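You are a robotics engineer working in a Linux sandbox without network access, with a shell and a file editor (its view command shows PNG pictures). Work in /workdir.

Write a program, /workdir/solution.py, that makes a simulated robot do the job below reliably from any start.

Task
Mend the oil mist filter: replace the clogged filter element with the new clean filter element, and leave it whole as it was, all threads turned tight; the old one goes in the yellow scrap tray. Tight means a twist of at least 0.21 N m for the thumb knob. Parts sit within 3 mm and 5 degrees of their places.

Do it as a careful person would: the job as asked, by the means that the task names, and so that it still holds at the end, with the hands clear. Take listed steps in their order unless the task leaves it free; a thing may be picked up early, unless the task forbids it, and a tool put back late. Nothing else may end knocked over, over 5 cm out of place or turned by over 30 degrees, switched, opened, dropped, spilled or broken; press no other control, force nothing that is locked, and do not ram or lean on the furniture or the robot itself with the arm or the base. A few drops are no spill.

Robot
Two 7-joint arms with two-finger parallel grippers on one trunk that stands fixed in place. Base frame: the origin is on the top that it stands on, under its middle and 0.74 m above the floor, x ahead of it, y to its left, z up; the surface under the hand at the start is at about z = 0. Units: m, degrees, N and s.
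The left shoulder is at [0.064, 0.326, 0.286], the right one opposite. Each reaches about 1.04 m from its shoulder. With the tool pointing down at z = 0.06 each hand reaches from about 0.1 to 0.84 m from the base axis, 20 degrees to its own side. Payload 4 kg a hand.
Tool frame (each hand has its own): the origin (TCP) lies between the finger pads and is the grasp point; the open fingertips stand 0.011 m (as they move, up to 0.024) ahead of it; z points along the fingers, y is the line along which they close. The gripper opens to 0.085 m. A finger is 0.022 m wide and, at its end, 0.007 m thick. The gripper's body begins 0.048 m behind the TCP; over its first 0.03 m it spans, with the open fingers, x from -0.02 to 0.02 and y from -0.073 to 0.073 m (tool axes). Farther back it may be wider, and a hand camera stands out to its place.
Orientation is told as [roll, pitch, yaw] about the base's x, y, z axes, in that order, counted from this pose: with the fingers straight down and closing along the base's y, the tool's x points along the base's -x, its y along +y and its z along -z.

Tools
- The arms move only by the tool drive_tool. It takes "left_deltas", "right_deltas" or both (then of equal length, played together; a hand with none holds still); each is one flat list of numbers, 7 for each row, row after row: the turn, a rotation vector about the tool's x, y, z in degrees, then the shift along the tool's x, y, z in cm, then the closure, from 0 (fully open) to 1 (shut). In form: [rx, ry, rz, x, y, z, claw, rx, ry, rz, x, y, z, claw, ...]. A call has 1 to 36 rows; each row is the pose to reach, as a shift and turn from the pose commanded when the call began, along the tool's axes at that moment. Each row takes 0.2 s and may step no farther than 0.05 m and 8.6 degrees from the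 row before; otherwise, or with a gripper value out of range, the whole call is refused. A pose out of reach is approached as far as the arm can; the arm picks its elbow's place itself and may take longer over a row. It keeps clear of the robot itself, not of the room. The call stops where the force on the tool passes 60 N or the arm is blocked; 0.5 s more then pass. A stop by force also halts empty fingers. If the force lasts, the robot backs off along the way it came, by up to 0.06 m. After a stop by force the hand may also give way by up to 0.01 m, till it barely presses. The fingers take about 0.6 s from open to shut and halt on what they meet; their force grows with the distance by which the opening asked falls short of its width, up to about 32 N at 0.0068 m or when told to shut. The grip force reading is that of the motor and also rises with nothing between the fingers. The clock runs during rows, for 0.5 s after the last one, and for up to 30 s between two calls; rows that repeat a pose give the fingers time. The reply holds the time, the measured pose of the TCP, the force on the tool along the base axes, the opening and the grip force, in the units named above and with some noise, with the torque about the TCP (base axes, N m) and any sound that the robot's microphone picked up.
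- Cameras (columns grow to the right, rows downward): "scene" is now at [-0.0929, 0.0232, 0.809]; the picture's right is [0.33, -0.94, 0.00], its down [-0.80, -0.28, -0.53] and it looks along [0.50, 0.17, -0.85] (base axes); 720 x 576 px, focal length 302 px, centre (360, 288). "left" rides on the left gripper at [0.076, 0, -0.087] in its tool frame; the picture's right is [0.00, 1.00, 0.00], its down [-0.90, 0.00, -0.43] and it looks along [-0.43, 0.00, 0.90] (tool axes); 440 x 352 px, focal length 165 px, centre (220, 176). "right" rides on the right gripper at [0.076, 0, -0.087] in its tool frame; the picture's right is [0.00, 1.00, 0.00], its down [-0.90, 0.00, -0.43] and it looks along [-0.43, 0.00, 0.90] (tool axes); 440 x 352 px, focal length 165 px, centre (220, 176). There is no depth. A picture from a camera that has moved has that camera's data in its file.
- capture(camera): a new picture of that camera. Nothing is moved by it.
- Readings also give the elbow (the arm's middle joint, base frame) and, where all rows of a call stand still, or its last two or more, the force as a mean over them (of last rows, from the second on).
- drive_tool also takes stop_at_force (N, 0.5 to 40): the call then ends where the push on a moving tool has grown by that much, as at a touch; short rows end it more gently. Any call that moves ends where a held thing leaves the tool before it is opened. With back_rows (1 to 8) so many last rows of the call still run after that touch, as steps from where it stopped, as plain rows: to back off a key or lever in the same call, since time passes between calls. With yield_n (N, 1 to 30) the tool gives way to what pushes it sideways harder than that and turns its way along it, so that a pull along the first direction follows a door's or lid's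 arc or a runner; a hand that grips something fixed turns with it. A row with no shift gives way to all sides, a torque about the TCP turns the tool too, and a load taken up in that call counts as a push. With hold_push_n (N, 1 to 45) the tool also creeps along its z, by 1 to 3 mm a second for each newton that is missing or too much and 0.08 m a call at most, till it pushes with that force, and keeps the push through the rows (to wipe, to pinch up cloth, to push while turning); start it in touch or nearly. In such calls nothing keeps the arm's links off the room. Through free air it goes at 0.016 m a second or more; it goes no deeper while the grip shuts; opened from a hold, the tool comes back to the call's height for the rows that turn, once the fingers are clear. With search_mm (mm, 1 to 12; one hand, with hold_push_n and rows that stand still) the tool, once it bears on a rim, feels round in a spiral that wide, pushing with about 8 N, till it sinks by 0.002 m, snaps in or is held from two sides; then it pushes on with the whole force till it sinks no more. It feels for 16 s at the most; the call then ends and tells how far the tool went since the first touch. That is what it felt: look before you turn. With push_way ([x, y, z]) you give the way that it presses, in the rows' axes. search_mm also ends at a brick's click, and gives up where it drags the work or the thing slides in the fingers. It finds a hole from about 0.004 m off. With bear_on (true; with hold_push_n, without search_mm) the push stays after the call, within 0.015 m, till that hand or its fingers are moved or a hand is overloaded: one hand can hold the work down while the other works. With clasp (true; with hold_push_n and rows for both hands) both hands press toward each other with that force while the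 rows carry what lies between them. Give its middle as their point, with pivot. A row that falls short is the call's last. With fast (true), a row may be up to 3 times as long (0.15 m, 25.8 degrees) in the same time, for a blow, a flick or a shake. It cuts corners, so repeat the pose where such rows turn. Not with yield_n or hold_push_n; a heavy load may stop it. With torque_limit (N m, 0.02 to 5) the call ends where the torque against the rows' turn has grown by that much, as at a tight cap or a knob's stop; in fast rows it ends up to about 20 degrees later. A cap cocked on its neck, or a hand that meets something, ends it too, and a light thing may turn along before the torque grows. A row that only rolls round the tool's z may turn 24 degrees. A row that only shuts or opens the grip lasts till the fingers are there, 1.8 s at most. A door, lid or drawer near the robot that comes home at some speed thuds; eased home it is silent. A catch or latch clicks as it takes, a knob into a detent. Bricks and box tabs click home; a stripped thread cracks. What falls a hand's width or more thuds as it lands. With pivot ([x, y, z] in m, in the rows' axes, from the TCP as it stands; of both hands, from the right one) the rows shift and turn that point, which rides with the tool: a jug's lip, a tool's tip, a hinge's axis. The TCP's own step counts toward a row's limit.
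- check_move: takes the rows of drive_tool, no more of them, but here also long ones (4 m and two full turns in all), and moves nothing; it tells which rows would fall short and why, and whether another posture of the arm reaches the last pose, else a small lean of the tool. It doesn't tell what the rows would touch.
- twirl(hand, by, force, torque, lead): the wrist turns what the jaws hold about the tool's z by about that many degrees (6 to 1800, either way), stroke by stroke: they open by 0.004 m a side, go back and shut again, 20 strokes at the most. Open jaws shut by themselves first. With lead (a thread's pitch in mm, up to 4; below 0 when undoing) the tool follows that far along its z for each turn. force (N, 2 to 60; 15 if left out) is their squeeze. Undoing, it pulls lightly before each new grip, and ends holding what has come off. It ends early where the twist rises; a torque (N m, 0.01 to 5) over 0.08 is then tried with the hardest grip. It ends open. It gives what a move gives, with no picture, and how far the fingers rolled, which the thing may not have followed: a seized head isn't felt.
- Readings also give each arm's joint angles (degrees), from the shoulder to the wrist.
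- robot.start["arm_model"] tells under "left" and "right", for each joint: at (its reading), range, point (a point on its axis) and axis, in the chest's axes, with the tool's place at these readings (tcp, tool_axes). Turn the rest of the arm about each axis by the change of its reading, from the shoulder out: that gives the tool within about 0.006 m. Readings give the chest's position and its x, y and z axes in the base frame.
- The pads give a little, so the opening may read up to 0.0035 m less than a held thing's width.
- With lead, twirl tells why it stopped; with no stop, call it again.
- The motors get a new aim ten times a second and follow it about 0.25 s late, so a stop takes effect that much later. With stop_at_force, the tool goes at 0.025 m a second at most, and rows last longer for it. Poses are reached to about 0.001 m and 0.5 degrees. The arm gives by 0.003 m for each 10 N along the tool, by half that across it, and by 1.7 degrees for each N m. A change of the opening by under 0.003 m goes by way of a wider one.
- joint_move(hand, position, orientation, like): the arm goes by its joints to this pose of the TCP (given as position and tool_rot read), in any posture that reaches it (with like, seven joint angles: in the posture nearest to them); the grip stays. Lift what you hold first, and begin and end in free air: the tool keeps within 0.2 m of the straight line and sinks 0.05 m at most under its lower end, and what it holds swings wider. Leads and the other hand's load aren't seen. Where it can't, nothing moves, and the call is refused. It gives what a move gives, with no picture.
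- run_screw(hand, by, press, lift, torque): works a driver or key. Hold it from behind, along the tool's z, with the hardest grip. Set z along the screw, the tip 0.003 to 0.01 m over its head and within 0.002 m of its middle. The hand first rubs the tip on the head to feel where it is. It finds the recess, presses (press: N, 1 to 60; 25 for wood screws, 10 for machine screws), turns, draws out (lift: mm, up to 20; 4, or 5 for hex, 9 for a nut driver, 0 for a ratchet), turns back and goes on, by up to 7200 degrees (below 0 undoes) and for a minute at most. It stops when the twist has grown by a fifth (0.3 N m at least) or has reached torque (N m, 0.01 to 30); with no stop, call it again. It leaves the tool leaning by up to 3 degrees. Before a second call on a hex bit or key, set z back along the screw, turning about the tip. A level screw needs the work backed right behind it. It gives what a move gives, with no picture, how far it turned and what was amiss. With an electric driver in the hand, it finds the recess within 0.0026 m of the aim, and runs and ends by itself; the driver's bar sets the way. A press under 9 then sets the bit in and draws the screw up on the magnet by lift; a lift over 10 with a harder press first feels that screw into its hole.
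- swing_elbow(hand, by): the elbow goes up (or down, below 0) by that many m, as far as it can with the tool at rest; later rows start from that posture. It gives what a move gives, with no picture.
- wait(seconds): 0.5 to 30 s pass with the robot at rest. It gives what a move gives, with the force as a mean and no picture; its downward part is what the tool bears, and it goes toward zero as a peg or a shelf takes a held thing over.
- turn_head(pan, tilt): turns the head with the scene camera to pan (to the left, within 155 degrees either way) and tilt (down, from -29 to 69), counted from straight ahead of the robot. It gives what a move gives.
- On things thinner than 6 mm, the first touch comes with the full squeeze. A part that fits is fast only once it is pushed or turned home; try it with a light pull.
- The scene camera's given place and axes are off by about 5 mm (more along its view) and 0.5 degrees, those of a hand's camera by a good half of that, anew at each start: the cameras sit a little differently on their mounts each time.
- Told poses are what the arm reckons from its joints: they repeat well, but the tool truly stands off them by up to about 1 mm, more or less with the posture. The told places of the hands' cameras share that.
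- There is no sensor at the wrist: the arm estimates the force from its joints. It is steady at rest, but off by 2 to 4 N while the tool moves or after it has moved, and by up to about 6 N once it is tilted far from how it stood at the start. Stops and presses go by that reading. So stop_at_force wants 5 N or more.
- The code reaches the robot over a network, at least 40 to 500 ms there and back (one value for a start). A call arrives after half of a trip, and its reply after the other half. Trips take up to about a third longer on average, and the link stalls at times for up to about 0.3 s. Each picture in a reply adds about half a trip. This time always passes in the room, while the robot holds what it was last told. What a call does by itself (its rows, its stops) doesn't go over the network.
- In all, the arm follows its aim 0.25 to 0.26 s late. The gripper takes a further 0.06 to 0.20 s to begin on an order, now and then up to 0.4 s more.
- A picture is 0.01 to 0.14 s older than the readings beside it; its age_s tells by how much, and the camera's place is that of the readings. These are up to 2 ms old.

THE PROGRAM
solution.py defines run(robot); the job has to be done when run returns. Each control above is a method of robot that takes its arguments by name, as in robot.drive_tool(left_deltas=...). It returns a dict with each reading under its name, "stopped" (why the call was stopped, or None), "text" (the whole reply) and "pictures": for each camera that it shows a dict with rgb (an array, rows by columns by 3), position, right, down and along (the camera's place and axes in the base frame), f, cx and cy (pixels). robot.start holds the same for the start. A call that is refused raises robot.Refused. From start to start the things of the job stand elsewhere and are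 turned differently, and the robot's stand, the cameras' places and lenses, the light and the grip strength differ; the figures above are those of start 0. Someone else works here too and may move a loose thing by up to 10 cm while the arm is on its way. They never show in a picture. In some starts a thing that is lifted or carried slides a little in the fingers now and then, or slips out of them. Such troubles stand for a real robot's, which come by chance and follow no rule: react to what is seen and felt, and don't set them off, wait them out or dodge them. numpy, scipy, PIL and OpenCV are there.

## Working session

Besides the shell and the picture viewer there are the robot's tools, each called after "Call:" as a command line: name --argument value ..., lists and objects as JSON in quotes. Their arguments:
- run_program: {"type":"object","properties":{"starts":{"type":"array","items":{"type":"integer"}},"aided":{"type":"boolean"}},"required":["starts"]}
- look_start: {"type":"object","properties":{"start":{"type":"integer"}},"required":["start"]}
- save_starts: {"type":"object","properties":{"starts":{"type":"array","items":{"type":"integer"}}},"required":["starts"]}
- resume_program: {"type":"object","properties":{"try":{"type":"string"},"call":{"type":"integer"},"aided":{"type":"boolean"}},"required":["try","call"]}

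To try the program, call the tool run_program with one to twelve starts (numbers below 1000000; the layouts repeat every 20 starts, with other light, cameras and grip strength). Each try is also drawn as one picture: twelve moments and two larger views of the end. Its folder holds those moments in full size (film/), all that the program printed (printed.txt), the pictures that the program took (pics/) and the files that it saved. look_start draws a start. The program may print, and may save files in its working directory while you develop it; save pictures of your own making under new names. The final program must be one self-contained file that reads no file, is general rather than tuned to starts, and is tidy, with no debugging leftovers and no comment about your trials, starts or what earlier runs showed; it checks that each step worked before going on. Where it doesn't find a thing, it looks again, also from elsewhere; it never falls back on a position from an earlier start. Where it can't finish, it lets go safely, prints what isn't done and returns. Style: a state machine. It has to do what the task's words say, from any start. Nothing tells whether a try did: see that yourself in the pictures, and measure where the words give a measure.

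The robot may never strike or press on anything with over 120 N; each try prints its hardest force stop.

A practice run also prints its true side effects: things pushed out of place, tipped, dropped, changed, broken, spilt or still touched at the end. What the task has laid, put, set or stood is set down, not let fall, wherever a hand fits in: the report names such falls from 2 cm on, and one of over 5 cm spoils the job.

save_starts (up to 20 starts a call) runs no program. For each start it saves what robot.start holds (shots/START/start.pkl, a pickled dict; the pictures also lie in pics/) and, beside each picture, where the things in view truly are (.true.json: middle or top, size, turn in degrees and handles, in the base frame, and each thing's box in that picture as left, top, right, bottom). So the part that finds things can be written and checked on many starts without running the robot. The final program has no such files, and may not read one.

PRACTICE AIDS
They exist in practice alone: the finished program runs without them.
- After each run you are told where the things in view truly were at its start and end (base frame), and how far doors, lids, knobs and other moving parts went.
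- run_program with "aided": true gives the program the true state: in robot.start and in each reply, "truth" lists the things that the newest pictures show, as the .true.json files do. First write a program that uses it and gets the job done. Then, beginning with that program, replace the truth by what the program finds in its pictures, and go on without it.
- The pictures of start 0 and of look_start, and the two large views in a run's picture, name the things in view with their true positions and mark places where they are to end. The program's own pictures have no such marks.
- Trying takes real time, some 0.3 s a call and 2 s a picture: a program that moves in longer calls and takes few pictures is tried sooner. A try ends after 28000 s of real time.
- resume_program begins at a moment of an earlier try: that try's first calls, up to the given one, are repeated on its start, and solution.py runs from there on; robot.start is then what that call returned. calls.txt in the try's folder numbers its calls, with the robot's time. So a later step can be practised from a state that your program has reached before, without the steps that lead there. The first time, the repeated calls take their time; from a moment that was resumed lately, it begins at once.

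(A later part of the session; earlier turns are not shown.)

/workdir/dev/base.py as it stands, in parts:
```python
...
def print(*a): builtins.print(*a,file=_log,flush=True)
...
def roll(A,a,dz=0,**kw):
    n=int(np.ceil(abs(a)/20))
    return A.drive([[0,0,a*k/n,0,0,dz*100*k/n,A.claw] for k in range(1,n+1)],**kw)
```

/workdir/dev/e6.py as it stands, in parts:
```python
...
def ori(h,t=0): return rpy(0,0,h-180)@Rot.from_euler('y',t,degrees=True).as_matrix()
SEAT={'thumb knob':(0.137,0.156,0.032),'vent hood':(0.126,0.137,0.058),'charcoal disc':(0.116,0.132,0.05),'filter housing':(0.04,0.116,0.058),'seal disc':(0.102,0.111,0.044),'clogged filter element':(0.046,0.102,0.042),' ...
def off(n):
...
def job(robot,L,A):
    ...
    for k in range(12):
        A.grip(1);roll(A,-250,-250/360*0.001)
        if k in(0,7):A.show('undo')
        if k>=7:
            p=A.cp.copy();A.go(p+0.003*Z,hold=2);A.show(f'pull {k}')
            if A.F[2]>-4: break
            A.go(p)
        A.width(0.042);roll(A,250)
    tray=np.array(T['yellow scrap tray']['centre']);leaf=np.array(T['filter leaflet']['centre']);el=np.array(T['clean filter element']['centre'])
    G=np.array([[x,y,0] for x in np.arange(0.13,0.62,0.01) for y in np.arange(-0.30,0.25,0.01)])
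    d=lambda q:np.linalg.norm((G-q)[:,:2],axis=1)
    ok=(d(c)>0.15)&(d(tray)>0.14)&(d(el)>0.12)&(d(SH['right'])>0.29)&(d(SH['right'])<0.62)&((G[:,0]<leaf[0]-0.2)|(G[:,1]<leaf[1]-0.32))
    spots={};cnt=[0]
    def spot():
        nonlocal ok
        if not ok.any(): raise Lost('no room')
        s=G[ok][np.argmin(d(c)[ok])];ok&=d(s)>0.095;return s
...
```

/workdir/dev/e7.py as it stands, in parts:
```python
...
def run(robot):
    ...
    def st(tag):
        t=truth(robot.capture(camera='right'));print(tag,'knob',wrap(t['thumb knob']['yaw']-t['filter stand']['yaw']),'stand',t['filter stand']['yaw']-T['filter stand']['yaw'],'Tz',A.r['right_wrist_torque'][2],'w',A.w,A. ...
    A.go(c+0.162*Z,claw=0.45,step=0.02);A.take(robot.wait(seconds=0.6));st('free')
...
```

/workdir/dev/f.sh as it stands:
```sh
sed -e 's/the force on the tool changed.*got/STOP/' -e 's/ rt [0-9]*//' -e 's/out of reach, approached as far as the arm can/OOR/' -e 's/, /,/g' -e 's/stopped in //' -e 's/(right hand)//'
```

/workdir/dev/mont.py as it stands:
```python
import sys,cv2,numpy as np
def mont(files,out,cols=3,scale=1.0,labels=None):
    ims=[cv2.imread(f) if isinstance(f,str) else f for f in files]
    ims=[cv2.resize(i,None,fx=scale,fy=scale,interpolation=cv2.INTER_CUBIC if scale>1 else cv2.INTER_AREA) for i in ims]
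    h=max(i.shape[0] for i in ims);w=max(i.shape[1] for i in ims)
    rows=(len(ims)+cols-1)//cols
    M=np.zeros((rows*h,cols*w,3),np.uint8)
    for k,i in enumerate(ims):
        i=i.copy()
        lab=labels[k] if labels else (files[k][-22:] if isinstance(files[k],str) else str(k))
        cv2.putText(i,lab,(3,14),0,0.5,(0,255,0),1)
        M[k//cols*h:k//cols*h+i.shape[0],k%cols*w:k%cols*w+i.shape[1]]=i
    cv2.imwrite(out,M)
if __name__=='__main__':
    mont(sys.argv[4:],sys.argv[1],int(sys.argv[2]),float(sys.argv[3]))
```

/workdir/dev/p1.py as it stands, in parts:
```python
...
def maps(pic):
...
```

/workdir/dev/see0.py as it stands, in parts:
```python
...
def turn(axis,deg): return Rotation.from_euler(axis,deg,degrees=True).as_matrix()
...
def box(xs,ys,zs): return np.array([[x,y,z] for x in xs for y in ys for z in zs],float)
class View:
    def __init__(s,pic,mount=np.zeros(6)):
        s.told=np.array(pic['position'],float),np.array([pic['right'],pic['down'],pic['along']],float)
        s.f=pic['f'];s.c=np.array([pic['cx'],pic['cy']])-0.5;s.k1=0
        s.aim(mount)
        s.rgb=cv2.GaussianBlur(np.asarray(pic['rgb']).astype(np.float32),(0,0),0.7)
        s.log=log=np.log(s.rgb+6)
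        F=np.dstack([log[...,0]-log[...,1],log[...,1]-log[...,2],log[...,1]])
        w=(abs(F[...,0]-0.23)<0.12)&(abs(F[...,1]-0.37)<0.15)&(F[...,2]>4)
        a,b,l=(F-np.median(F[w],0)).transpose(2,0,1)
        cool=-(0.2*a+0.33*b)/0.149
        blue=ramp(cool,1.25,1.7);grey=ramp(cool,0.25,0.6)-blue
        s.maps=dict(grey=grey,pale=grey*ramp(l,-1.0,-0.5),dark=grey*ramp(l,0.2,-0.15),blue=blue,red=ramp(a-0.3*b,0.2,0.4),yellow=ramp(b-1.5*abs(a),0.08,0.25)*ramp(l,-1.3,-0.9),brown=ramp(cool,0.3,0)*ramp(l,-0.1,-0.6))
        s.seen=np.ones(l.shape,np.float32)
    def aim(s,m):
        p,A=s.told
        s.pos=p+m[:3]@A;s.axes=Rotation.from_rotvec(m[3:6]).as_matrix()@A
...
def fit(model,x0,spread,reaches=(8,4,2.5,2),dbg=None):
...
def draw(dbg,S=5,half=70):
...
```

View /workdir/v/a.png

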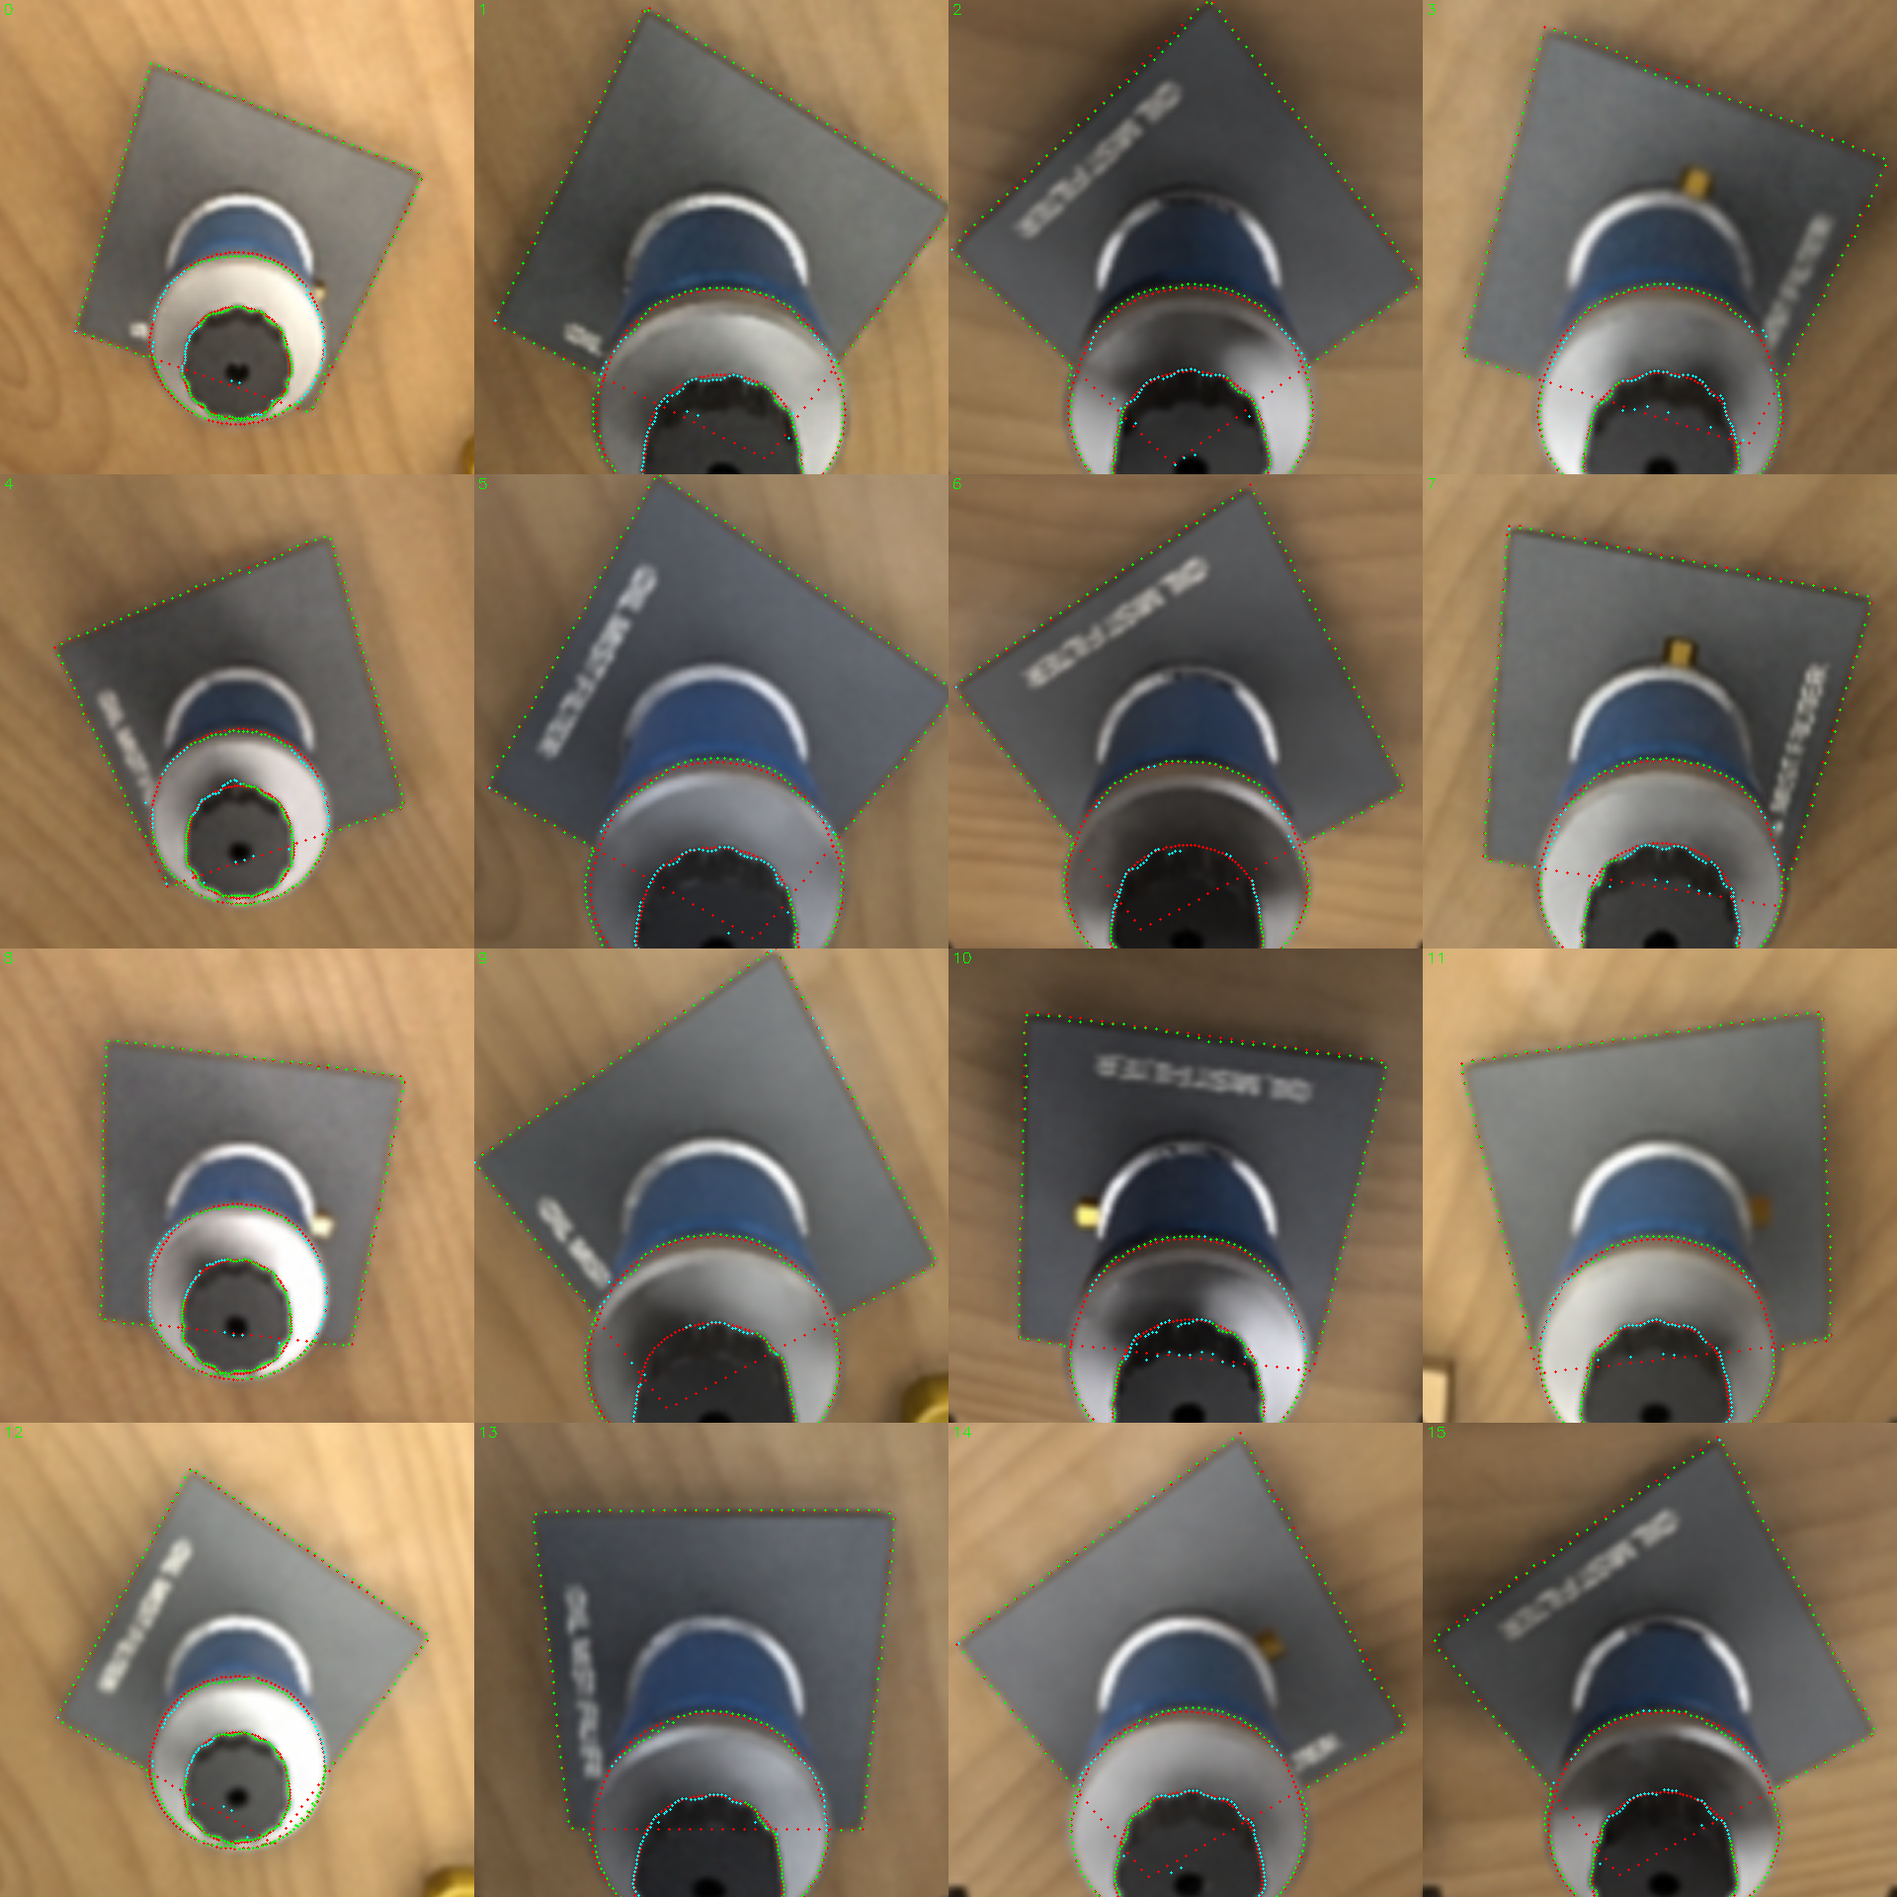

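```bash
cd /workdir && cat > dev/t2.py <<'E'
import sys,pickle,glob,time
sys.path.insert(0,'dev')
from see0 import *
from mont import mont
np.set_printoptions(precision=2,suppress=True,linewidth=220)
def lathe(prof,n=32):
    a=np.linspace(0,2*np.pi,n,endpoint=False)
    return np.concatenate([np.c_[d/2*np.cos(a),d/2*np.sin(a),z+0*a] for z,d in prof])
ims=[];X=[];Y=[]
for d in sorted(glob.glob('runs/00[89]*')):
    fs=sorted(glob.glob(d+'/cal*.pkl'))
    if len(fs)<4: continue
    pics=[pickle.load(open(f,'rb')) for f in fs];V=[View(p) for p in pics]
    T={t['name']:t for t in pics[0]['truth']};c=np.array(T['filter stand']['centre']);c[2]=0;yaw=T['filter stand']['yaw']
    f0=V[0].f
    def model(x):
        out=[];c=np.array([x[0],x[1],0])
        for v in V:
            v.aim(x[3:9])
            out+=[(v,box((-x[9],x[9]),(-x[9],x[9]),(0,x[10]))@turn('z',x[2]).T+c,'grey'),(v,lathe([(.126,x[11]),(.134,x[11]),(.137,x[13])])+c,'grey'),(v,lathe([(x[14],x[12]),(.156,x[12])])+c,'dark')]
        return out
    dbg=[];t=time.time()
    x=fit(model,[c[0],c[1],yaw,0,0,0,0,0,0,.065,.016,.058,.031,.052,.144],[.01,.01,5,.003,.003,.003,.005,.005,.005,.002,.004,.002,.002,.004,.003],dbg=dbg);X.append(x)
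    def fm(y):
        out=[]
        for v,p in zip(V,pics):
            for sg in(-1,1): out.append((v,box((-.011+y[0],.011+y[0]),(y[1]+sg*y[3],y[1]+sg*(y[3]+y[4])),(y[2],y[2]-.037))@p['R'].T+p['tcp'],'dark'))
        return out
    d2=[];y=fit(fm,[0,0,.011,.0426,.007],[.002]*5,dbg=d2);Y.append(y)
    print(d[5:],(x[:2]-c[:2])*1e3,round(x[2]-yaw,1),x[3:6]*1e3,np.degrees(x[6:9]),x[9:]*1e3,round(np.median(np.concatenate([abs(e[w>.5]) for _,_,_,w,e in dbg])),2),y*1e3)
    ims+=draw(d2,5,48)[len(ims)%4:][:1]
X=np.array(X);Y=np.array(Y);print(X.mean(0)[3:]*1e3,X.std(0)[3:]*1e3,Y.mean(0)*1e3,Y.std(0)*1e3)
mont(ims[:8],'v/a.png',4)
E
python dev/t2.py
```

```text
008_start0 [-1.23  0.19] 0.0 [ 1.74  3.21 -3.39] [-0.2   0.2   0.11] [ 64.94  17.75  57.36  31.11  52.   143.58] 0.27 [-1.11  0.19 10.72 43.38  7.31]
008_start10 [1.69 0.89] 0.1 [-1.97 -1.54  2.87] [ 0.02  0.01 -0.01] [ 65.24  17.72  57.58  31.4   52.   143.7 ] 0.3 [-1.62  0.49 11.32 42.94  7.61]
008_start11 [ 0.13 -0.58] 0.1 [-0.39  1.07  0.82] [0.04 0.1  0.04] [ 65.46  16.11  57.21  31.15  52.   144.04] 0.26 [ 0.67 -0.19 10.68 42.68  7.05]
008_start12 [0.66 0.81] 0.2 [-0.6   0.22  0.33] [-0.07  0.11  0.05] [ 65.88  14.99  57.87  30.91  52.   143.29] 0.29 [-2.1  -0.02 11.42 45.05  5.51]
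008_start13 [ 0.43 -1.32] -0.4 [ 1.63 -0.26 -1.34] [-0.09  0.09  0.06] [ 65.32  15.71  57.25  30.51  52.   143.22] 0.27 [-2.25 -0.43 11.69 42.92  6.92]
008_start16 [-0.03  1.25] -0.1 [-2.08  1.39  3.47] [-0.06  0.46  0.19] [ 66.14  15.62  58.17  31.66  52.   144.1 ] 0.29 [-2.48  0.18 10.83 44.14  7.63]
008_start18 [ 0.65 -0.95] 0.5 [ 0.86  0.19 -1.67] [-0.13  0.09  0.05] [ 64.86  17.47  57.19  30.85  52.   143.2 ] 0.26 [-1.57  0.25 11.97 43.59 10.08]
008_start2 [-0.54 -1.36] -0.3 [0.23 0.12 0.99] [-0.17 -0.05 -0.03] [ 65.21  17.69  57.46  31.56  52.   144.05] 0.35 [-1.69 -0.75 10.45 44.16  7.03]
008_start3 [0.93 0.73] -0.1 [3.54 0.97 0.42] [-0.05 -0.07  0.01] [ 65.59  15.48  57.48  30.96  52.   142.77] 0.36 [-0.55  0.26 11.04 43.02  6.69]
008_start4 [-0.32 -0.05] 0.1 [-0.73  0.25  2.65] [0.   0.07 0.02] [ 66.07  14.72  57.96  31.43  52.   144.13] 0.27 [-1.45 -0.05  9.79 43.41  9.54]
008_start7 [-0.47 -0.29] 0.1 [-0.35  0.95 -2.38] [-0.19 -0.01 -0.01] [ 65.27  15.98  56.86  31.    52.   144.06] 0.27 [-2.24 -0.34 11.38 43.19  9.98]
008_start8 [-0.12 -0.13] -0.0 [ 2.37  1.24 -0.64] [0.03 0.14 0.1 ] [ 64.88  16.44  55.88  30.19  54.68 143.69] 0.25 [-1.77 -0.14 12.14 43.    6.43]
009_start1 [0.1  0.46] -0.3 [-0.54  0.03 -2.39] [-0.08  0.3   0.14] [ 65.32  15.55  57.2   30.16  52.   142.69] 0.27 [ 0.24 -0.05 11.36 42.65  6.23]
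009_start17 [-0.01  1.23] 0.4 [ 1.59 -1.96 -4.03] [-0.29 -0.22 -0.08] [ 64.89  16.65  57.01  30.56  52.   143.63] 0.24 [-1.53  0.17 12.07 42.89 10.61]
009_start19 [1.18 1.01] 0.2 [-1.7   1.05 -4.89] [-0.37  0.06  0.  ] [ 65.32  16.61  57.39  30.76  52.   143.57] 0.27 [-2.02  0.8  11.8  43.47  7.93]
009_start9 [-0.44  0.04] -0.2 [-1.06  0.85 -4.64] [-0.11 -0.11 -0.07] [ 64.72  16.63  55.6   30.4   54.43 144.04] 0.26 [-0.99 -0.26 11.43 42.52  9.22]
[  0.16   0.49  -0.86  -1.87   1.27   0.63  65.32  16.32  57.22  30.91  52.32 143.61] [1.59 1.15 2.58 1.95 2.73 1.24 0.42 0.94 0.65 0.45 0.85 0.45] [-1.4   0.01 11.25 43.31  7.86] [0.86 0.36 0.62 0.64 1.5 ]
```

View /workdir/v/a.png

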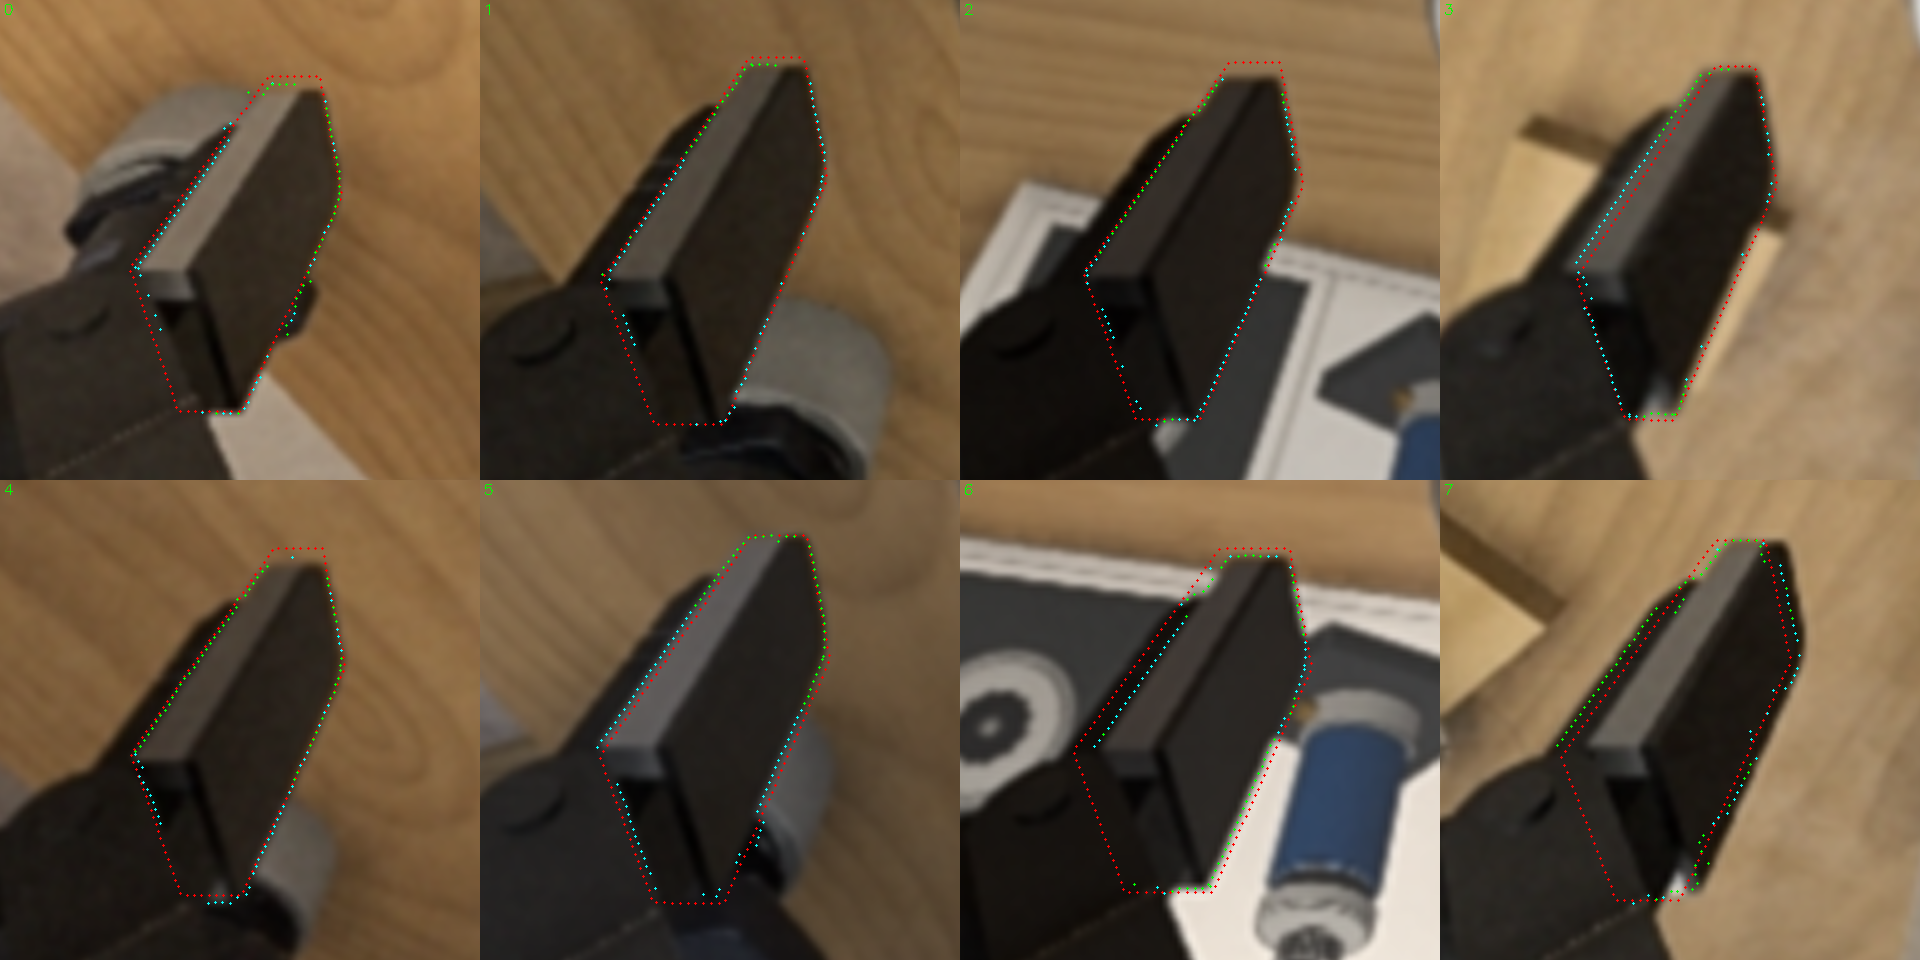

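```bash
cd /workdir && cat > src/a_see.py <<'E'
"""Replace the element of the oil mist filter.

The filter is a stack of round parts on a threaded rod. They are taken off one by one and set on
the table, the clogged element goes in the scrap tray, and the stack is built up again around the
clean element. Lengths are in metres, angles in degrees, places in the robot's base frame.
"""
from collections import Counter
from enum import Enum, auto

import cv2
import numpy as np
from scipy.optimize import least_squares
from scipy.spatial import ConvexHull, cKDTree
from scipy.spatial.transform import Rotation

# ---------------------------------------------------------------------------------- geometry

UP = np.array([0.0, 0.0, 1.0])
FINGERS_DOWN = np.diag([1.0, -1.0, -1.0])


def ramp(value, zero, one):
    return np.clip((value - zero) / (one - zero), 0, 1)


def unit(vectors):
    return vectors / np.maximum(np.linalg.norm(vectors, axis=-1, keepdims=True), 1e-9)


def wrap(angle):
    return (angle + 180) % 360 - 180


def bearing(vector):
    return np.degrees(np.arctan2(vector[1], vector[0]))


def apart(a, b):
    """Distance as seen from above."""
    return np.linalg.norm((a - b)[..., :2], axis=-1)


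def at_height(point, z):
    return np.array([point[0], point[1], z])


def turn(axes, angles):
    return Rotation.from_euler(axes, angles, degrees=True).as_matrix()


def from_rotvec(vector):
    return Rotation.from_rotvec(vector, degrees=True).as_matrix()


def to_rotvec(matrix):
    return Rotation.from_matrix(matrix).as_rotvec(degrees=True)


def tipped(axis):
    """The smallest rotation that takes the vertical to this axis."""
    angle = np.degrees(np.arctan2(np.hypot(axis[0], axis[1]), axis[2]))
    return turn("zyz", [-bearing(axis), angle, bearing(axis)])


def grid(xs, ys, zs):
    return np.stack(np.meshgrid(xs, ys, zs, indexing="ij"), -1).reshape(-1, 3).astype(float)


def span(low, high, step=0.008):
    return np.linspace(low, high, int(np.ceil(abs(high - low) / step - 1e-6)) + 1)


def lathe(*profile):
    """Points on a round body about the z axis, from its (height, diameter) pairs."""
    heights, diameters = np.array(profile).T
    zs = np.union1d(heights, span(heights[0], heights[-1]))[:, None]
    radii = np.interp(zs, heights, diameters) / 2
    angles = np.linspace(0, 2 * np.pi, 24, endpoint=False)
    rings = np.broadcast_arrays(radii * np.cos(angles), radii * np.sin(angles), zs)
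    return np.stack(rings, -1).reshape(-1, 3)


def tube(start, end, diameter):
    length = np.linalg.norm(np.subtract(end, start))
    return lathe((0, diameter), (length, diameter)) @ tipped(np.subtract(end, start)).T + start


# ------------------------------------------------------------------------------------ things

PLATE_TOP = 0.016
ROD_TOP = 0.145
TRAY_FLOOR = 0.004


class Thing:
    """A convex body of known shape and colour, and where it was last seen."""

    def __init__(self, name, colour, cloud):
        self.name, self.colour, self.cloud = name, colour, cloud
        self.corners = cloud[ConvexHull(cloud).vertices]
        self.centre, self.rotation = None, np.eye(3)

    def points(self):
        return self.cloud @ self.rotation.T + self.centre


class Part(Thing):
    """A round part of the filter; seat is the height of its middle in the whole filter."""

    def __init__(self, name, colour, *profile):
        self.height = profile[-1][0] - profile[0][0]
        self.seat = profile[0][0] + self.height / 2
        self.diameter = max(diameter for _, diameter in profile)
        super().__init__(name, colour, lathe(*profile) - self.seat * UP)


def make_parts():
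    """The clean element, then the filter's parts from the bottom up."""
    return (
        Part("clean filter element", "pale", (0.046, 0.042), (0.102, 0.042)),
        Part("clogged filter element", "brown", (0.046, 0.042), (0.102, 0.042)),
        Part("seal disc", "red", (0.102, 0.044), (0.111, 0.044)),
        Part("filter housing", "blue", (0.040, 0.058), (0.114, 0.058), (0.116, 0.054)),
        Part("charcoal disc", "dark", (0.116, 0.050), (0.132, 0.050)),
        Part("vent hood", "pale", (0.126, 0.058), (0.134, 0.058), (0.137, 0.052)),
        Part("thumb knob", "dark", (0.137, 0.018), (0.1437, 0.031), (0.156, 0.031)),
    )


def make_furniture():
    """The plate of the filter's stand, the scrap tray and the leaflet."""
    plate = grid(span(-0.065, 0.065), span(-0.065, 0.065), [0, PLATE_TOP])
    rim = np.concatenate([grid(span(-0.068, 0.068), [-0.055, 0.055], [0.003, 0.03]),
                          grid([-0.075, 0.075], span(-0.048, 0.048), [0.003, 0.03])])
    sheet = grid([-0.096], span(-0.21, 0.21, 0.015), span(0, 0.265, 0.015))
    sheet[:, 0] += 0.7 * sheet[:, 2]
    return (Thing("filter stand", "grey", plate), Thing("scrap tray", "yellow", rim),
            Thing("leaflet", "grey", sheet))


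# ------------------------------------------------------------------------------------ seeing

class View:
    """One picture with its camera, a map for each colour, and a mask of what is hidden."""

    def __init__(self, picture, mount=np.zeros(6)):
        self.told_position = np.array(picture["position"], float)
        self.told_axes = np.array([picture[key] for key in ("right", "down", "along")], float)
        self.focal = picture["f"]
        self.middle = np.array([picture["cx"], picture["cy"]]) - 0.5
        self.correct(mount)
        self.rgb = cv2.GaussianBlur(np.asarray(picture["rgb"]).astype(np.float32), (0, 0), 0.7)
        self.log = np.log(self.rgb + 6)
        self.maps = self.colour_maps()
        self.hide([])

    def colour_maps(self):
        """Colours are judged against the wooden top, which cancels exposure and colour cast."""
        red, green, blue = self.log.transpose(2, 0, 1)
        features = np.stack([red - green, green - blue, green])
        wood = (abs(features[0] - 0.23) < 0.12) & (abs(features[1] - 0.37) < 0.15) & (green > 3.8)
        usual = np.median(features[:, wood], axis=1) if wood.any() else [0.23, 0.37, 4.8]
        redder, yellower, lighter = features - np.float32(usual)[:, None, None]
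        cooler = -1.35 * redder - 2.2 * yellower
        blueness = ramp(cooler, 1.25, 1.7)
        grey = ramp(cooler, 0.25, 0.6) - blueness
        return {
            "grey": grey,
            "pale": grey * ramp(lighter, -1.3, -0.7),
            "dark": grey * ramp(lighter, 0.25, -0.1),
            "blue": blueness,
            "red": ramp(redder - 0.3 * yellower, 0.2, 0.4),
            "yellow": ramp(yellower - 1.5 * abs(redder), 0.08, 0.25) * ramp(lighter, -1.4, -1.0),
            "brown": ramp(cooler, 0.4, 0.1) * ramp(lighter, 0.0, -0.6),
        }

    def correct(self, mount):
        """Apply the camera's shift and turn on its mount."""
        self.position = self.told_position + mount[:3] @ self.told_axes
        self.axes = from_rotvec(mount[3:]) @ self.told_axes

    def depth(self, points):
        return (points - self.position) @ self.axes[2]

    def project(self, points):
        local = (points - self.position) @ self.axes.T
        return self.middle + self.focal * local[..., :2] / np.maximum(local[..., 2:], 0.01)

    def hide(self, clouds):
        """Leave out of account whatever these convex bodies cover."""
        self.seen = np.ones(self.rgb.shape[:2], np.float32)
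        for cloud in clouds:
            ahead = cloud[self.depth(cloud) > 0.02]
            if len(ahead) > 2:
                hull = cv2.convexHull(np.round(self.project(ahead)).astype(np.int32))
                cv2.fillConvexPoly(self.seen, hull, 0)
        return self


def sample(image, pixels):
    table = pixels.reshape(len(pixels), -1, 2).astype(np.float32)
    values = [cv2.remap(image, table[k:k + 30000], None, cv2.INTER_LINEAR)
              for k in range(0, len(table), 30000)]
    return np.concatenate(values).reshape(pixels.shape[:-1] + image.shape[2:])


def outline(pixels, count, sides):
    """Evenly spaced points round each set of pixels, their normals, and how they are mixed."""
    angles = np.linspace(0, 2 * np.pi, sides, endpoint=False)
    first = np.argmax(np.c_[np.cos(angles), np.sin(angles)] @ pixels.transpose(0, 2, 1), axis=2)
    second = np.roll(first, -1, axis=1)
    each = np.arange(len(pixels))[:, None]
    chords = pixels[each, second] - pixels[each, first]
    lengths = np.linalg.norm(chords, axis=2)
    ends = np.cumsum(lengths, axis=1)
    along = ends[:, -1:] * (np.arange(count) + 0.5) / count
    side = each, np.minimum((ends[:, None, :] < along[:, :, None]).sum(2), sides - 1)
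    share = (1 - (ends[side] - along) / np.maximum(lengths[side], 1e-9))[..., None]
    points = pixels[each, first[side]] + share * chords[side]
    return points, unit(chords[side][..., ::-1] * [1, -1]), (first[side], second[side], share)


def border(view, colour, inner, outer):
    """How clearly a patch of this colour ends between pairs of pixels, and which are in sight."""
    inside, outside = sample(view.maps[colour], inner), sample(view.maps[colour], outer)
    contrast = ramp(np.abs(sample(view.log, inner) - sample(view.log, outer)).max(-1), 0.15, 0.5)
    seen = sample(view.seen, inner) * sample(view.seen, outer)
    return np.maximum(inside - outside, 0.6 * inside * contrast) * seen, seen


def match(views, thing, centres, rotation, slack):
    """Scores from 0 to 1 for the thing's outline being at each of these centres."""
    total = 0
    for view in views:
        corners = view.project(centres[:, None] + thing.corners @ rotation.T)
        points, normals, _ = outline(corners, 28, 16)
        margin = np.clip(view.focal * slack / view.depth(centres), 1.8, 12)[:, None, None] * normals
        edge, seen = border(view, thing.colour, points - margin, points + margin)
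        filled = sample(view.maps[thing.colour], 0.6 * points + 0.4 * points.mean(1, keepdims=True))
        total = total + edge.mean(1) / np.maximum(seen.mean(1), 0.7) * (0.4 + 0.6 * filled.mean(1))
    return total / len(views)


def search(views, thing, centres, rotations, slack):
    """The best (score, centre, rotation) among these."""
    for view in views:
        depth = max(np.median(view.depth(centres)), 0.1)
        size = max(int(view.focal * np.ptp(thing.corners[:, 0]) / depth), 3)
        cover = sample(cv2.blur(view.maps[thing.colour] * view.seen, (size, size)),
                       view.project(centres))
        centres = centres[cover >= min(0.25, cover.max())][:20000 if cover.any() else 1]
    best = (-1.0, None, None)
    for rotation in rotations:
        scores = match(views, thing, centres, rotation, slack)
        if scores.max() > best[0]:
            best = scores.max(), centres[scores.argmax()], rotation
    return best


def edges_near(view, colour, corners, reach):
    """Find a body's true outline within reach pixels; gives the misfit of moved corners."""
    points, normals, mixing = outline(view.project(corners)[None], 120, 64)
    first, second, share = (item[0] for item in mixing)
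    steps = np.arange(-reach, reach + 0.01, 0.25)

    def across(shift):
        return points[0][:, None] + (steps + shift)[:, None] * normals[0][:, None]

    edge, _ = border(view, colour, across(-2), across(2))
    slope = np.linalg.norm(sample(view.rgb, across(0.6)) - sample(view.rgb, across(-0.6)), axis=-1)
    best = np.argmax(edge ** 2 * np.sqrt(slope) * np.exp(-0.5 * (steps / reach) ** 2), axis=1)
    peak = (abs(steps - steps[best, None]) <= 1.5) * slope ** 3 + 1e-9
    targets = points[0] + (peak @ steps / peak.sum(1))[:, None] * normals[0]
    weights = edge[np.arange(len(best)), best] ** 2

    def misfit(moved):
        pixels = view.project(moved)
        gaps = ((pixels[first] * (1 - share) + pixels[second] * share - targets) * normals[0]).sum(1)
        return weights * np.sign(gaps) * np.sqrt(np.log1p((4 * gaps / reach) ** 2))

    return misfit


def fit(model, spreads):
    """The changes, about as large as spreads, that lay a model's outlines on the pictures.

    model(changes) lists (view, colour, corners) for each outline.
    """
    spreads = np.array(spreads, float)
    scaled = np.zeros(len(spreads))
    for reach in (8, 4, 2.5, 2):
        misfits = [edges_near(*entry, reach) for entry in model(scaled * spreads)]

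        def residuals(trial):
            entries = zip(misfits, model(trial * spreads))
            return np.concatenate([misfit(entry[2]) for misfit, entry in entries] + [2 * trial])

        scaled = least_squares(residuals, scaled, max_nfev=12).x
    return scaled * spreads


def refine(views, thing, centre, rotation, rise=0.0, tilt=0.0, spin=0.0):
    """A finer (score, centre, rotation); rise, tilt and spin tell how unsure these are."""
    def pose(changes):
        return centre + changes[:3], from_rotvec(changes[3:]) @ rotation

    def model(changes):
        place, attitude = pose(changes)
        return [(view, thing.colour, thing.corners @ attitude.T + place) for view in views]

    place, attitude = pose(fit(model, [0.01, 0.01, rise, tilt, tilt, spin]))
    return match(views, thing, place[None], attitude, 0.002)[0], place, attitude


def around(centre, radius, step, heights):
    return grid(span(-radius, radius, step), span(-radius, radius, step), heights) + at_height(centre, 0)
E
cat > dev/t3.py <<'E'
import sys,pickle,glob,time,collections
sys.path[:0]=['dev','src']
from a_see import *
from mont import mont
np.set_printoptions(precision=1,suppress=True,linewidth=220)
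parts=make_parts();stand,tray,leaf=make_furniture();P={p.name:p for p in parts};S={p.name.split()[0]:p for p in parts}
def load(f):
    p=pickle.load(open(f,'rb'));p['T']={t['name']:t for t in p['truth']};return p
def fingers(p):
    out=[]
    for s in(-1,1):
        out.append(np.concatenate([grid([-.015,.015],[s*.038,s*.056],[.015,-.03]),grid([-.022,.024],[s*.035,s*.08],[-.03,-.07])]))
    out.append(grid([-.03,.024],[-.05,.05],[-.044,-.08]))
    return [o@p['R'].T+p['tcp'] for o in out]
def calib(d):
    pics=[load(f) for f in sorted(glob.glob(d+'/cal*.pkl'))];V=[View(p).hide(fingers(p)) for p in pics]
    T=pics[0]['T'];c=at_height(T['filter stand']['centre'],0);yaw=T['filter stand']['yaw']
    def model(x):
        out=[];q=c+[x[0],x[1],0]
        for v in V:
            v.correct(x[3:])
            out+=[(v,'grey',stand.corners@turn('z',yaw+x[2]).T+q)]+[(v,p.colour,p.corners+q+p.seat*UP) for p in parts[-2:]]
        return out
    x=fit(model,[.01,.01,5,.003,.003,.003,.3,.3,.3])
    return x[3:],c+[x[0],x[1],0],c
if __name__=='__main__':
  E=collections.defaultdict(list)
  for d in sorted(glob.glob('runs/008*')):
    m,c,ct=calib(d)
    for f in sorted(glob.glob(d+'/[0-9]*.pkl')):
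        _,tag,nm=f.split('/')[-1][:-4].split('_');part=S[nm];p=load(f);T=p['T']
        if part.name not in T or nm=='clean' or tag in('thread','in'): continue
        v=View(p,m);t=np.array(T[part.name]['centre']);t[2]=np.mean(T[part.name]['foot_top_z'])
        if tag in('parked','hover','high'):
            v.hide(fingers(p)+[P[k].corners+x['centre'] for k,x in T.items() if k in P and k!=part.name]+[leaf.cloud@turn('z',x['yaw']+90).T+at_height(x['centre'],0) for k,x in T.items() if 'leaf' in k]+[lathe((0,.07),(.046,.07))+c])
            s0,q,R=search([v],part,around(t+[.021,-.013,0],.13,.004,[t[2]]),[np.eye(3)],.004)
            s,q,R=refine([v],part,q,R)
            E[tag,nm].append([*(q-t-(c-ct))[:2]@p['R'][:2,:2]*1e3,0,s0*100,s*100])
        if tag in('stack','seated'):
            v.hide(fingers(p));s,q,R=refine([v],part,at_height(c,part.seat),np.eye(3))
            E[tag,nm].append([*(q-t-(c-ct))[:2]@p['R'][:2,:2]*1e3,0,0,s*100])
        if tag in('held','low','aim'):
            s,q,R=refine([v],part,at_height(p['tcp'],t[2]),np.eye(3),rise=.003)
            E[tag,nm].append([*(q-t-(c-ct))@p['R']*1e3,0,s*100])
        if tag in('stack','seated','aim'):
            x=T['filter stand'];t=at_height(x['centre'],0)
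            v.hide(fingers(p)+[P[k].corners+x['centre'] for k,x in T.items() if k in P])
            s0,q,R=search([v],stand,around(t+[.021,-.013,0],.12,.008,[0]),[turn('z',a) for a in range(0,90,8)],.008)
            s,q,R=refine([v],stand,q,R,spin=8)
            E['stand',tag].append([*(q-t-(c-ct))[:2]@p['R'][:2,:2]*1e3,0,s0*100,s*100])
  for k in sorted(E):
    e=np.array(E[k]);print(f'{str(k):28s}',len(e),'mean',e.mean(0),'sd',e.std(0)[:3],'max',abs(e).max(0)[:3],'min score',e.min(0)[3:])
E
time python dev/t3.py; grep -h pull runs/008*/log.txt | sh dev/f.sh | cut -c1-130 | head -40
```

```text
pull 7 t 118.6 err [-0.5  0.2 -2.9] [0.2575,0.0862,0.1687] [0.0,0.1,9.6] F [-1.8,1.7,-9.5] T [-0.19,0.12,0.06] w 0.0316 gf 31.6 j 
pull 8 t 131.2 err [-0.1  0.   0.2] [0.2579,0.086,0.1724] [0.0,0.1,9.5] F [0.4,-0.5,1.9] T [0.12,0.3,0.05] w 0.0313 gf 31.9 j [24,
pull 7 t 116.9 err [ 0.5  0.5 -3.6] [0.2275,0.2305,0.168] [0.2,-0.1,18.4] F [1.6,4.9,-4.0] T [0.09,-0.37,-0.07] w 0.0296 gf 41.8 j
pull 8 t 130.5 err [0.1 0.4 0.4] [0.2271,0.2304,0.1726] [-0.1,0.2,18.4] F [-0.2,-0.2,0.0] T [-0.07,-0.38,-0.02] w 0.0316 gf 41.8 j
pull t 411.1 err [-0.3 -0.  -2.7] [0.2276,0.2308,0.1675] [-0.5,-0.4,128.6] F [1.4,4.2,-4.0] T [0.12,-0.17,-0.28] w 0.0316 gf 41.8 
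pull 7 t 119.9 err [-0.2  0.2 -3.2] [0.2738,0.1452,0.1684] [0.1,0.0,10.8] F [0.2,0.6,-9.1] T [0.17,-0.03,-0.02] w 0.0317 gf 41.7 j
pull 8 t 133.6 err [ 0.2 -0.1  0.2] [0.2742,0.1449,0.1724] [0.1,0.0,10.7] F [0.4,-1.0,-0.9] T [0.06,-0.13,0.0] w 0.0296 gf 41.9 j 
pull 7 t 120.6 err [-1.   0.2 -2.2] [0.211,0.0842,0.1694] [0.2,0.3,15.1] F [-2.6,-0.8,-3.4] T [0.13,0.56,0.03] w 0.0317 gf 39.6 j 
pull 7 t 114.0 err [ 1.4 -0.3 -3.3] [0.3724,0.1907,0.1683] [-0.2,-0.1,4.0] F [-0.4,-2.5,-4.9] T [0.24,-0.52,0.06] w 0.0318 gf 38.6
pull 8 t 127.2 err [-0.4  0.2 -0.1] [0.3706,0.1912,0.1721] [0.0,0.1,4.0] F [-2.0,0.6,-1.4] T [0.02,-0.38,-0.06] w 0.0296 gf 39.1 j
pull 7 t 126.2 err [-0.2  0.4 -2.5] [0.2438,0.1504,0.1691] [0.2,-0.2,14.3] F [-1.0,5.0,-5.4] T [-0.17,-0.2,0.05] w 0.0295 gf 40.1 
pull 8 t 140.3 err [ 0.  -0.3  0.1] [0.244,0.1497,0.1723] [-0.1,0.2,14.0] F [0.1,1.4,-0.1] T [-0.19,-0.1,0.21] w 0.032 gf 39.6 j [
pull t 441.9 err [ 0.2  0.4 -2.9] [0.2437,0.1501,0.1636] [-0.2,-0.2,124.1] F [0.4,1.8,-5.2] T [0.37,-0.22,0.03] w 0.0293 gf 40.1 j
pull 7 t 128.8 err [ 0.7 -0.2 -2.7] [0.3607,0.2248,0.1689] [-0.1,-0.3,7.0] F [3.2,2.0,-4.9] T [0.18,-0.19,0.12] w 0.032 gf 39.6 j 
pull 8 t 143.5 err [-0.2  0.   0.2] [0.3598,0.225,0.1724] [0.1,-0.2,6.7] F [0.0,-0.4,0.3] T [0.03,-0.24,0.03] w 0.0299 gf 40.0 j [
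pull t 449.4 err [ 0.1 -1.1 -2.8] [0.3607,0.2244,0.1675] [0.2,-0.1,116.1] F [-0.7,-5.0,-7.4] T [-0.01,-0.01,0.06] w 0.0295 gf 39.1
pull 7 t 114.1 err [ 0.  -0.7 -3.3] [0.194,0.1153,0.1683] [-0.1,0.0,18.8] F [-2.9,-1.0,-8.2] T [-0.06,0.18,-0.09] w 0.0312 gf 34.8
pull 8 t 126.5 err [ 0.  -0.7  0.1] [0.194,0.1153,0.1723] [0.3,0.0,18.1] F [1.0,0.1,0.1] T [0.02,0.24,-0.12] w 0.0308 gf 34.0 j [3
pull t 349.3 err [-0.1  0.2 -2.6] [0.1939,0.1157,0.1675] [-0.1,-0.1,128.2] F [-2.6,-0.1,-6.2] T [0.08,0.17,-0.09] w 0.03 gf 34.6 j
pull 7 t 122.2 err [ 0.   0.1 -0.8] [0.239,0.0781,0.1708] [0.3,0.1,11.5] F [1.3,0.9,-3.1] T [0.0,0.24,-0.11] w 0.032 gf 38.4 j [24
pull 7 t 111.3 err [-0.2  0.5 -2.3] [0.3058,0.1165,0.1693] [0.2,-0.1,6.6] F [-1.3,2.2,-3.7] T [0.67,-0.35,0.21] w 0.032 gf 36.9 j 
pull 7 t 114.3 err [-0.2  0.3 -2.4] [0.2378,0.1613,0.1692] [0.2,-0.2,15.0] F [-0.1,0.9,-6.5] T [0.0,0.15,-0.04] w 0.032 gf 37.0 j 
pull 8 t 126.4 err [0.1 0.  0.3] [0.2381,0.161,0.1725] [0.1,0.2,15.3] F [0.1,-0.4,0.0] T [0.06,0.12,-0.09] w 0.0304 gf 36.8 j [37,
pull t 388.4 err [ 0.   0.4 -3. ] [0.2383,0.1615,0.1677] [-0.1,0.0,125.2] F [1.8,0.5,-7.3] T [0.12,0.18,0.09] w 0.0299 gf 36.6 j [
pull 7 t 119.0 err [ 0.1  0.  -3.3] [0.2361,0.19,0.1683] [0.1,-0.2,16.3] F [-0.8,2.6,-7.1] T [-0.23,-0.03,-0.12] w 0.0316 gf 34.8 
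pull 8 t 132.5 err [0.1 0.1 0.2] [0.2361,0.1901,0.1724] [-0.2,-0.2,16.2] F [0.4,0.3,-0.5] T [-0.06,0.15,-0.07] w 0.0299 gf 34.7 j 
pull t 393.5 err [-0.3  0.6 -2.6] [0.236,0.1905,0.1677] [0.0,0.0,126.1] F [3.3,3.1,-4.8] T [0.24,0.27,-0.08] w 0.0296 gf 34.2 j [1Traceback (most recent call last):
  File "/workdir/dev/t3.py", line 6, in <module>
    parts=make_parts();stand,tray,leaf=make_furniture();P={p.name:p for p in parts};S={p.name.split()[0]:p for p in parts}
                                       ~~~~~~~~~~~~~~^^
  File "/workdir/src/a_see.py", line 138, in make_furniture
    Thing("leaflet", "grey", sheet))
    ~~~~~^^^^^^^^^^^^^^^^^^^^^^^^^^
  File "/workdir/src/a_see.py", line 100, in __init__
    self.corners = cloud[ConvexHull(cloud).vertices]
                         ~~~~~~~~~~^^^^^^^
  File "scipy/spatial/_qhull.pyx", line 2492, in scipy.spatial._qhull.ConvexHull.__init__
  File "scipy/spatial/_qhull.pyx", line 356, in scipy.spatial._qhull._Qhull.__init__
scipy.spatial._qhull.QhullError: QH6154 Qhull precision error: Initial simplex is flat (facet 1 is coplanar with the interior point)

While executing:  | qhull i Qt
Options selected for Qhull 2020.2.r 2020/08/31:
  run-id 687717259  incidence  Qtriangulate  _pre-merge  _zero-centrum
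  _max-width 0.42  Error-roundoff 3.7e-16  _one-merge 2.6e-15
  _near-inside 1.3e-14  Visible-distance 7.4e-16  U-max-coplanar 7.4e-16
  Width-outside 1.5e-15  _wide-facet 4.4e-15  _maxoutside 2.9e-15

The input to qhull appears to be less than 3 dimensional, or a
computation has overflowed.

Qhull could not construct a clearly convex simplex from points:
- p428(v4): 0.0071  0.12  0.15
- p532(v3): -0.096  0.21     0
- p18(v2): 0.089 -0.21  0.27
- p0(v1): -0.096 -0.21     0

The center point is coplanar with a facet, or a vertex is coplanar
with a neighboring facet.  The maximum round off error for
computing distances is 3.7e-16.  The center point, facets and distances
to the center point are as follows:

center point -0.02386  -0.0225   0.1031

facet p532 p18 p0 distance= 1.4e-17
facet p428 p18 p0 distance= -1.4e-17
facet p428 p532 p0 distance= -1.4e-17
facet p428 p532 p18 distance= 1.4e-17

These points either have a maximum or minimum x-coordinate, or
they maximize the determinant for k coordinates.  Trial points
are first selected from points that maximize a coordinate.

The min and max coordinates for each dimension are:
  0:    -0.096    0.0895  difference= 0.1855
  1:     -0.21      0.21  difference= 0.42
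  2:         0     0.265  difference= 0.265

If the input should be full dimensional, you have several options that
may determine an initial simplex:
  - use 'QJ'  to joggle the input and make it full dimensional
  - use 'QbB' to scale the points to the unit cube
  - use 'QR0' to randomly rotate the input for different maximum points
  - use 'Qs'  to search all points for the initial simplex
  - use 'En'  to specify a maximum roundoff error less than 3.7e-16.
  - trace execution with 'T3' to see the determinant for each point.

If the input is lower dimensional:
  - use 'QJ' to joggle the input and make it full dimensional
  - use 'Qbk:0Bk:0' to delete coordinate k from the input.  You should
    pick the coordinate with the least range.  The hull will have the
    correct topology.
  - determine the flat containing the points, rotate the points
    into a coordinate plane, and delete the other coordinates.
  - add one or more points to make the input full dimensional.


real	0m0.540s
user	0m0.483s
sys	0m0.074s
```

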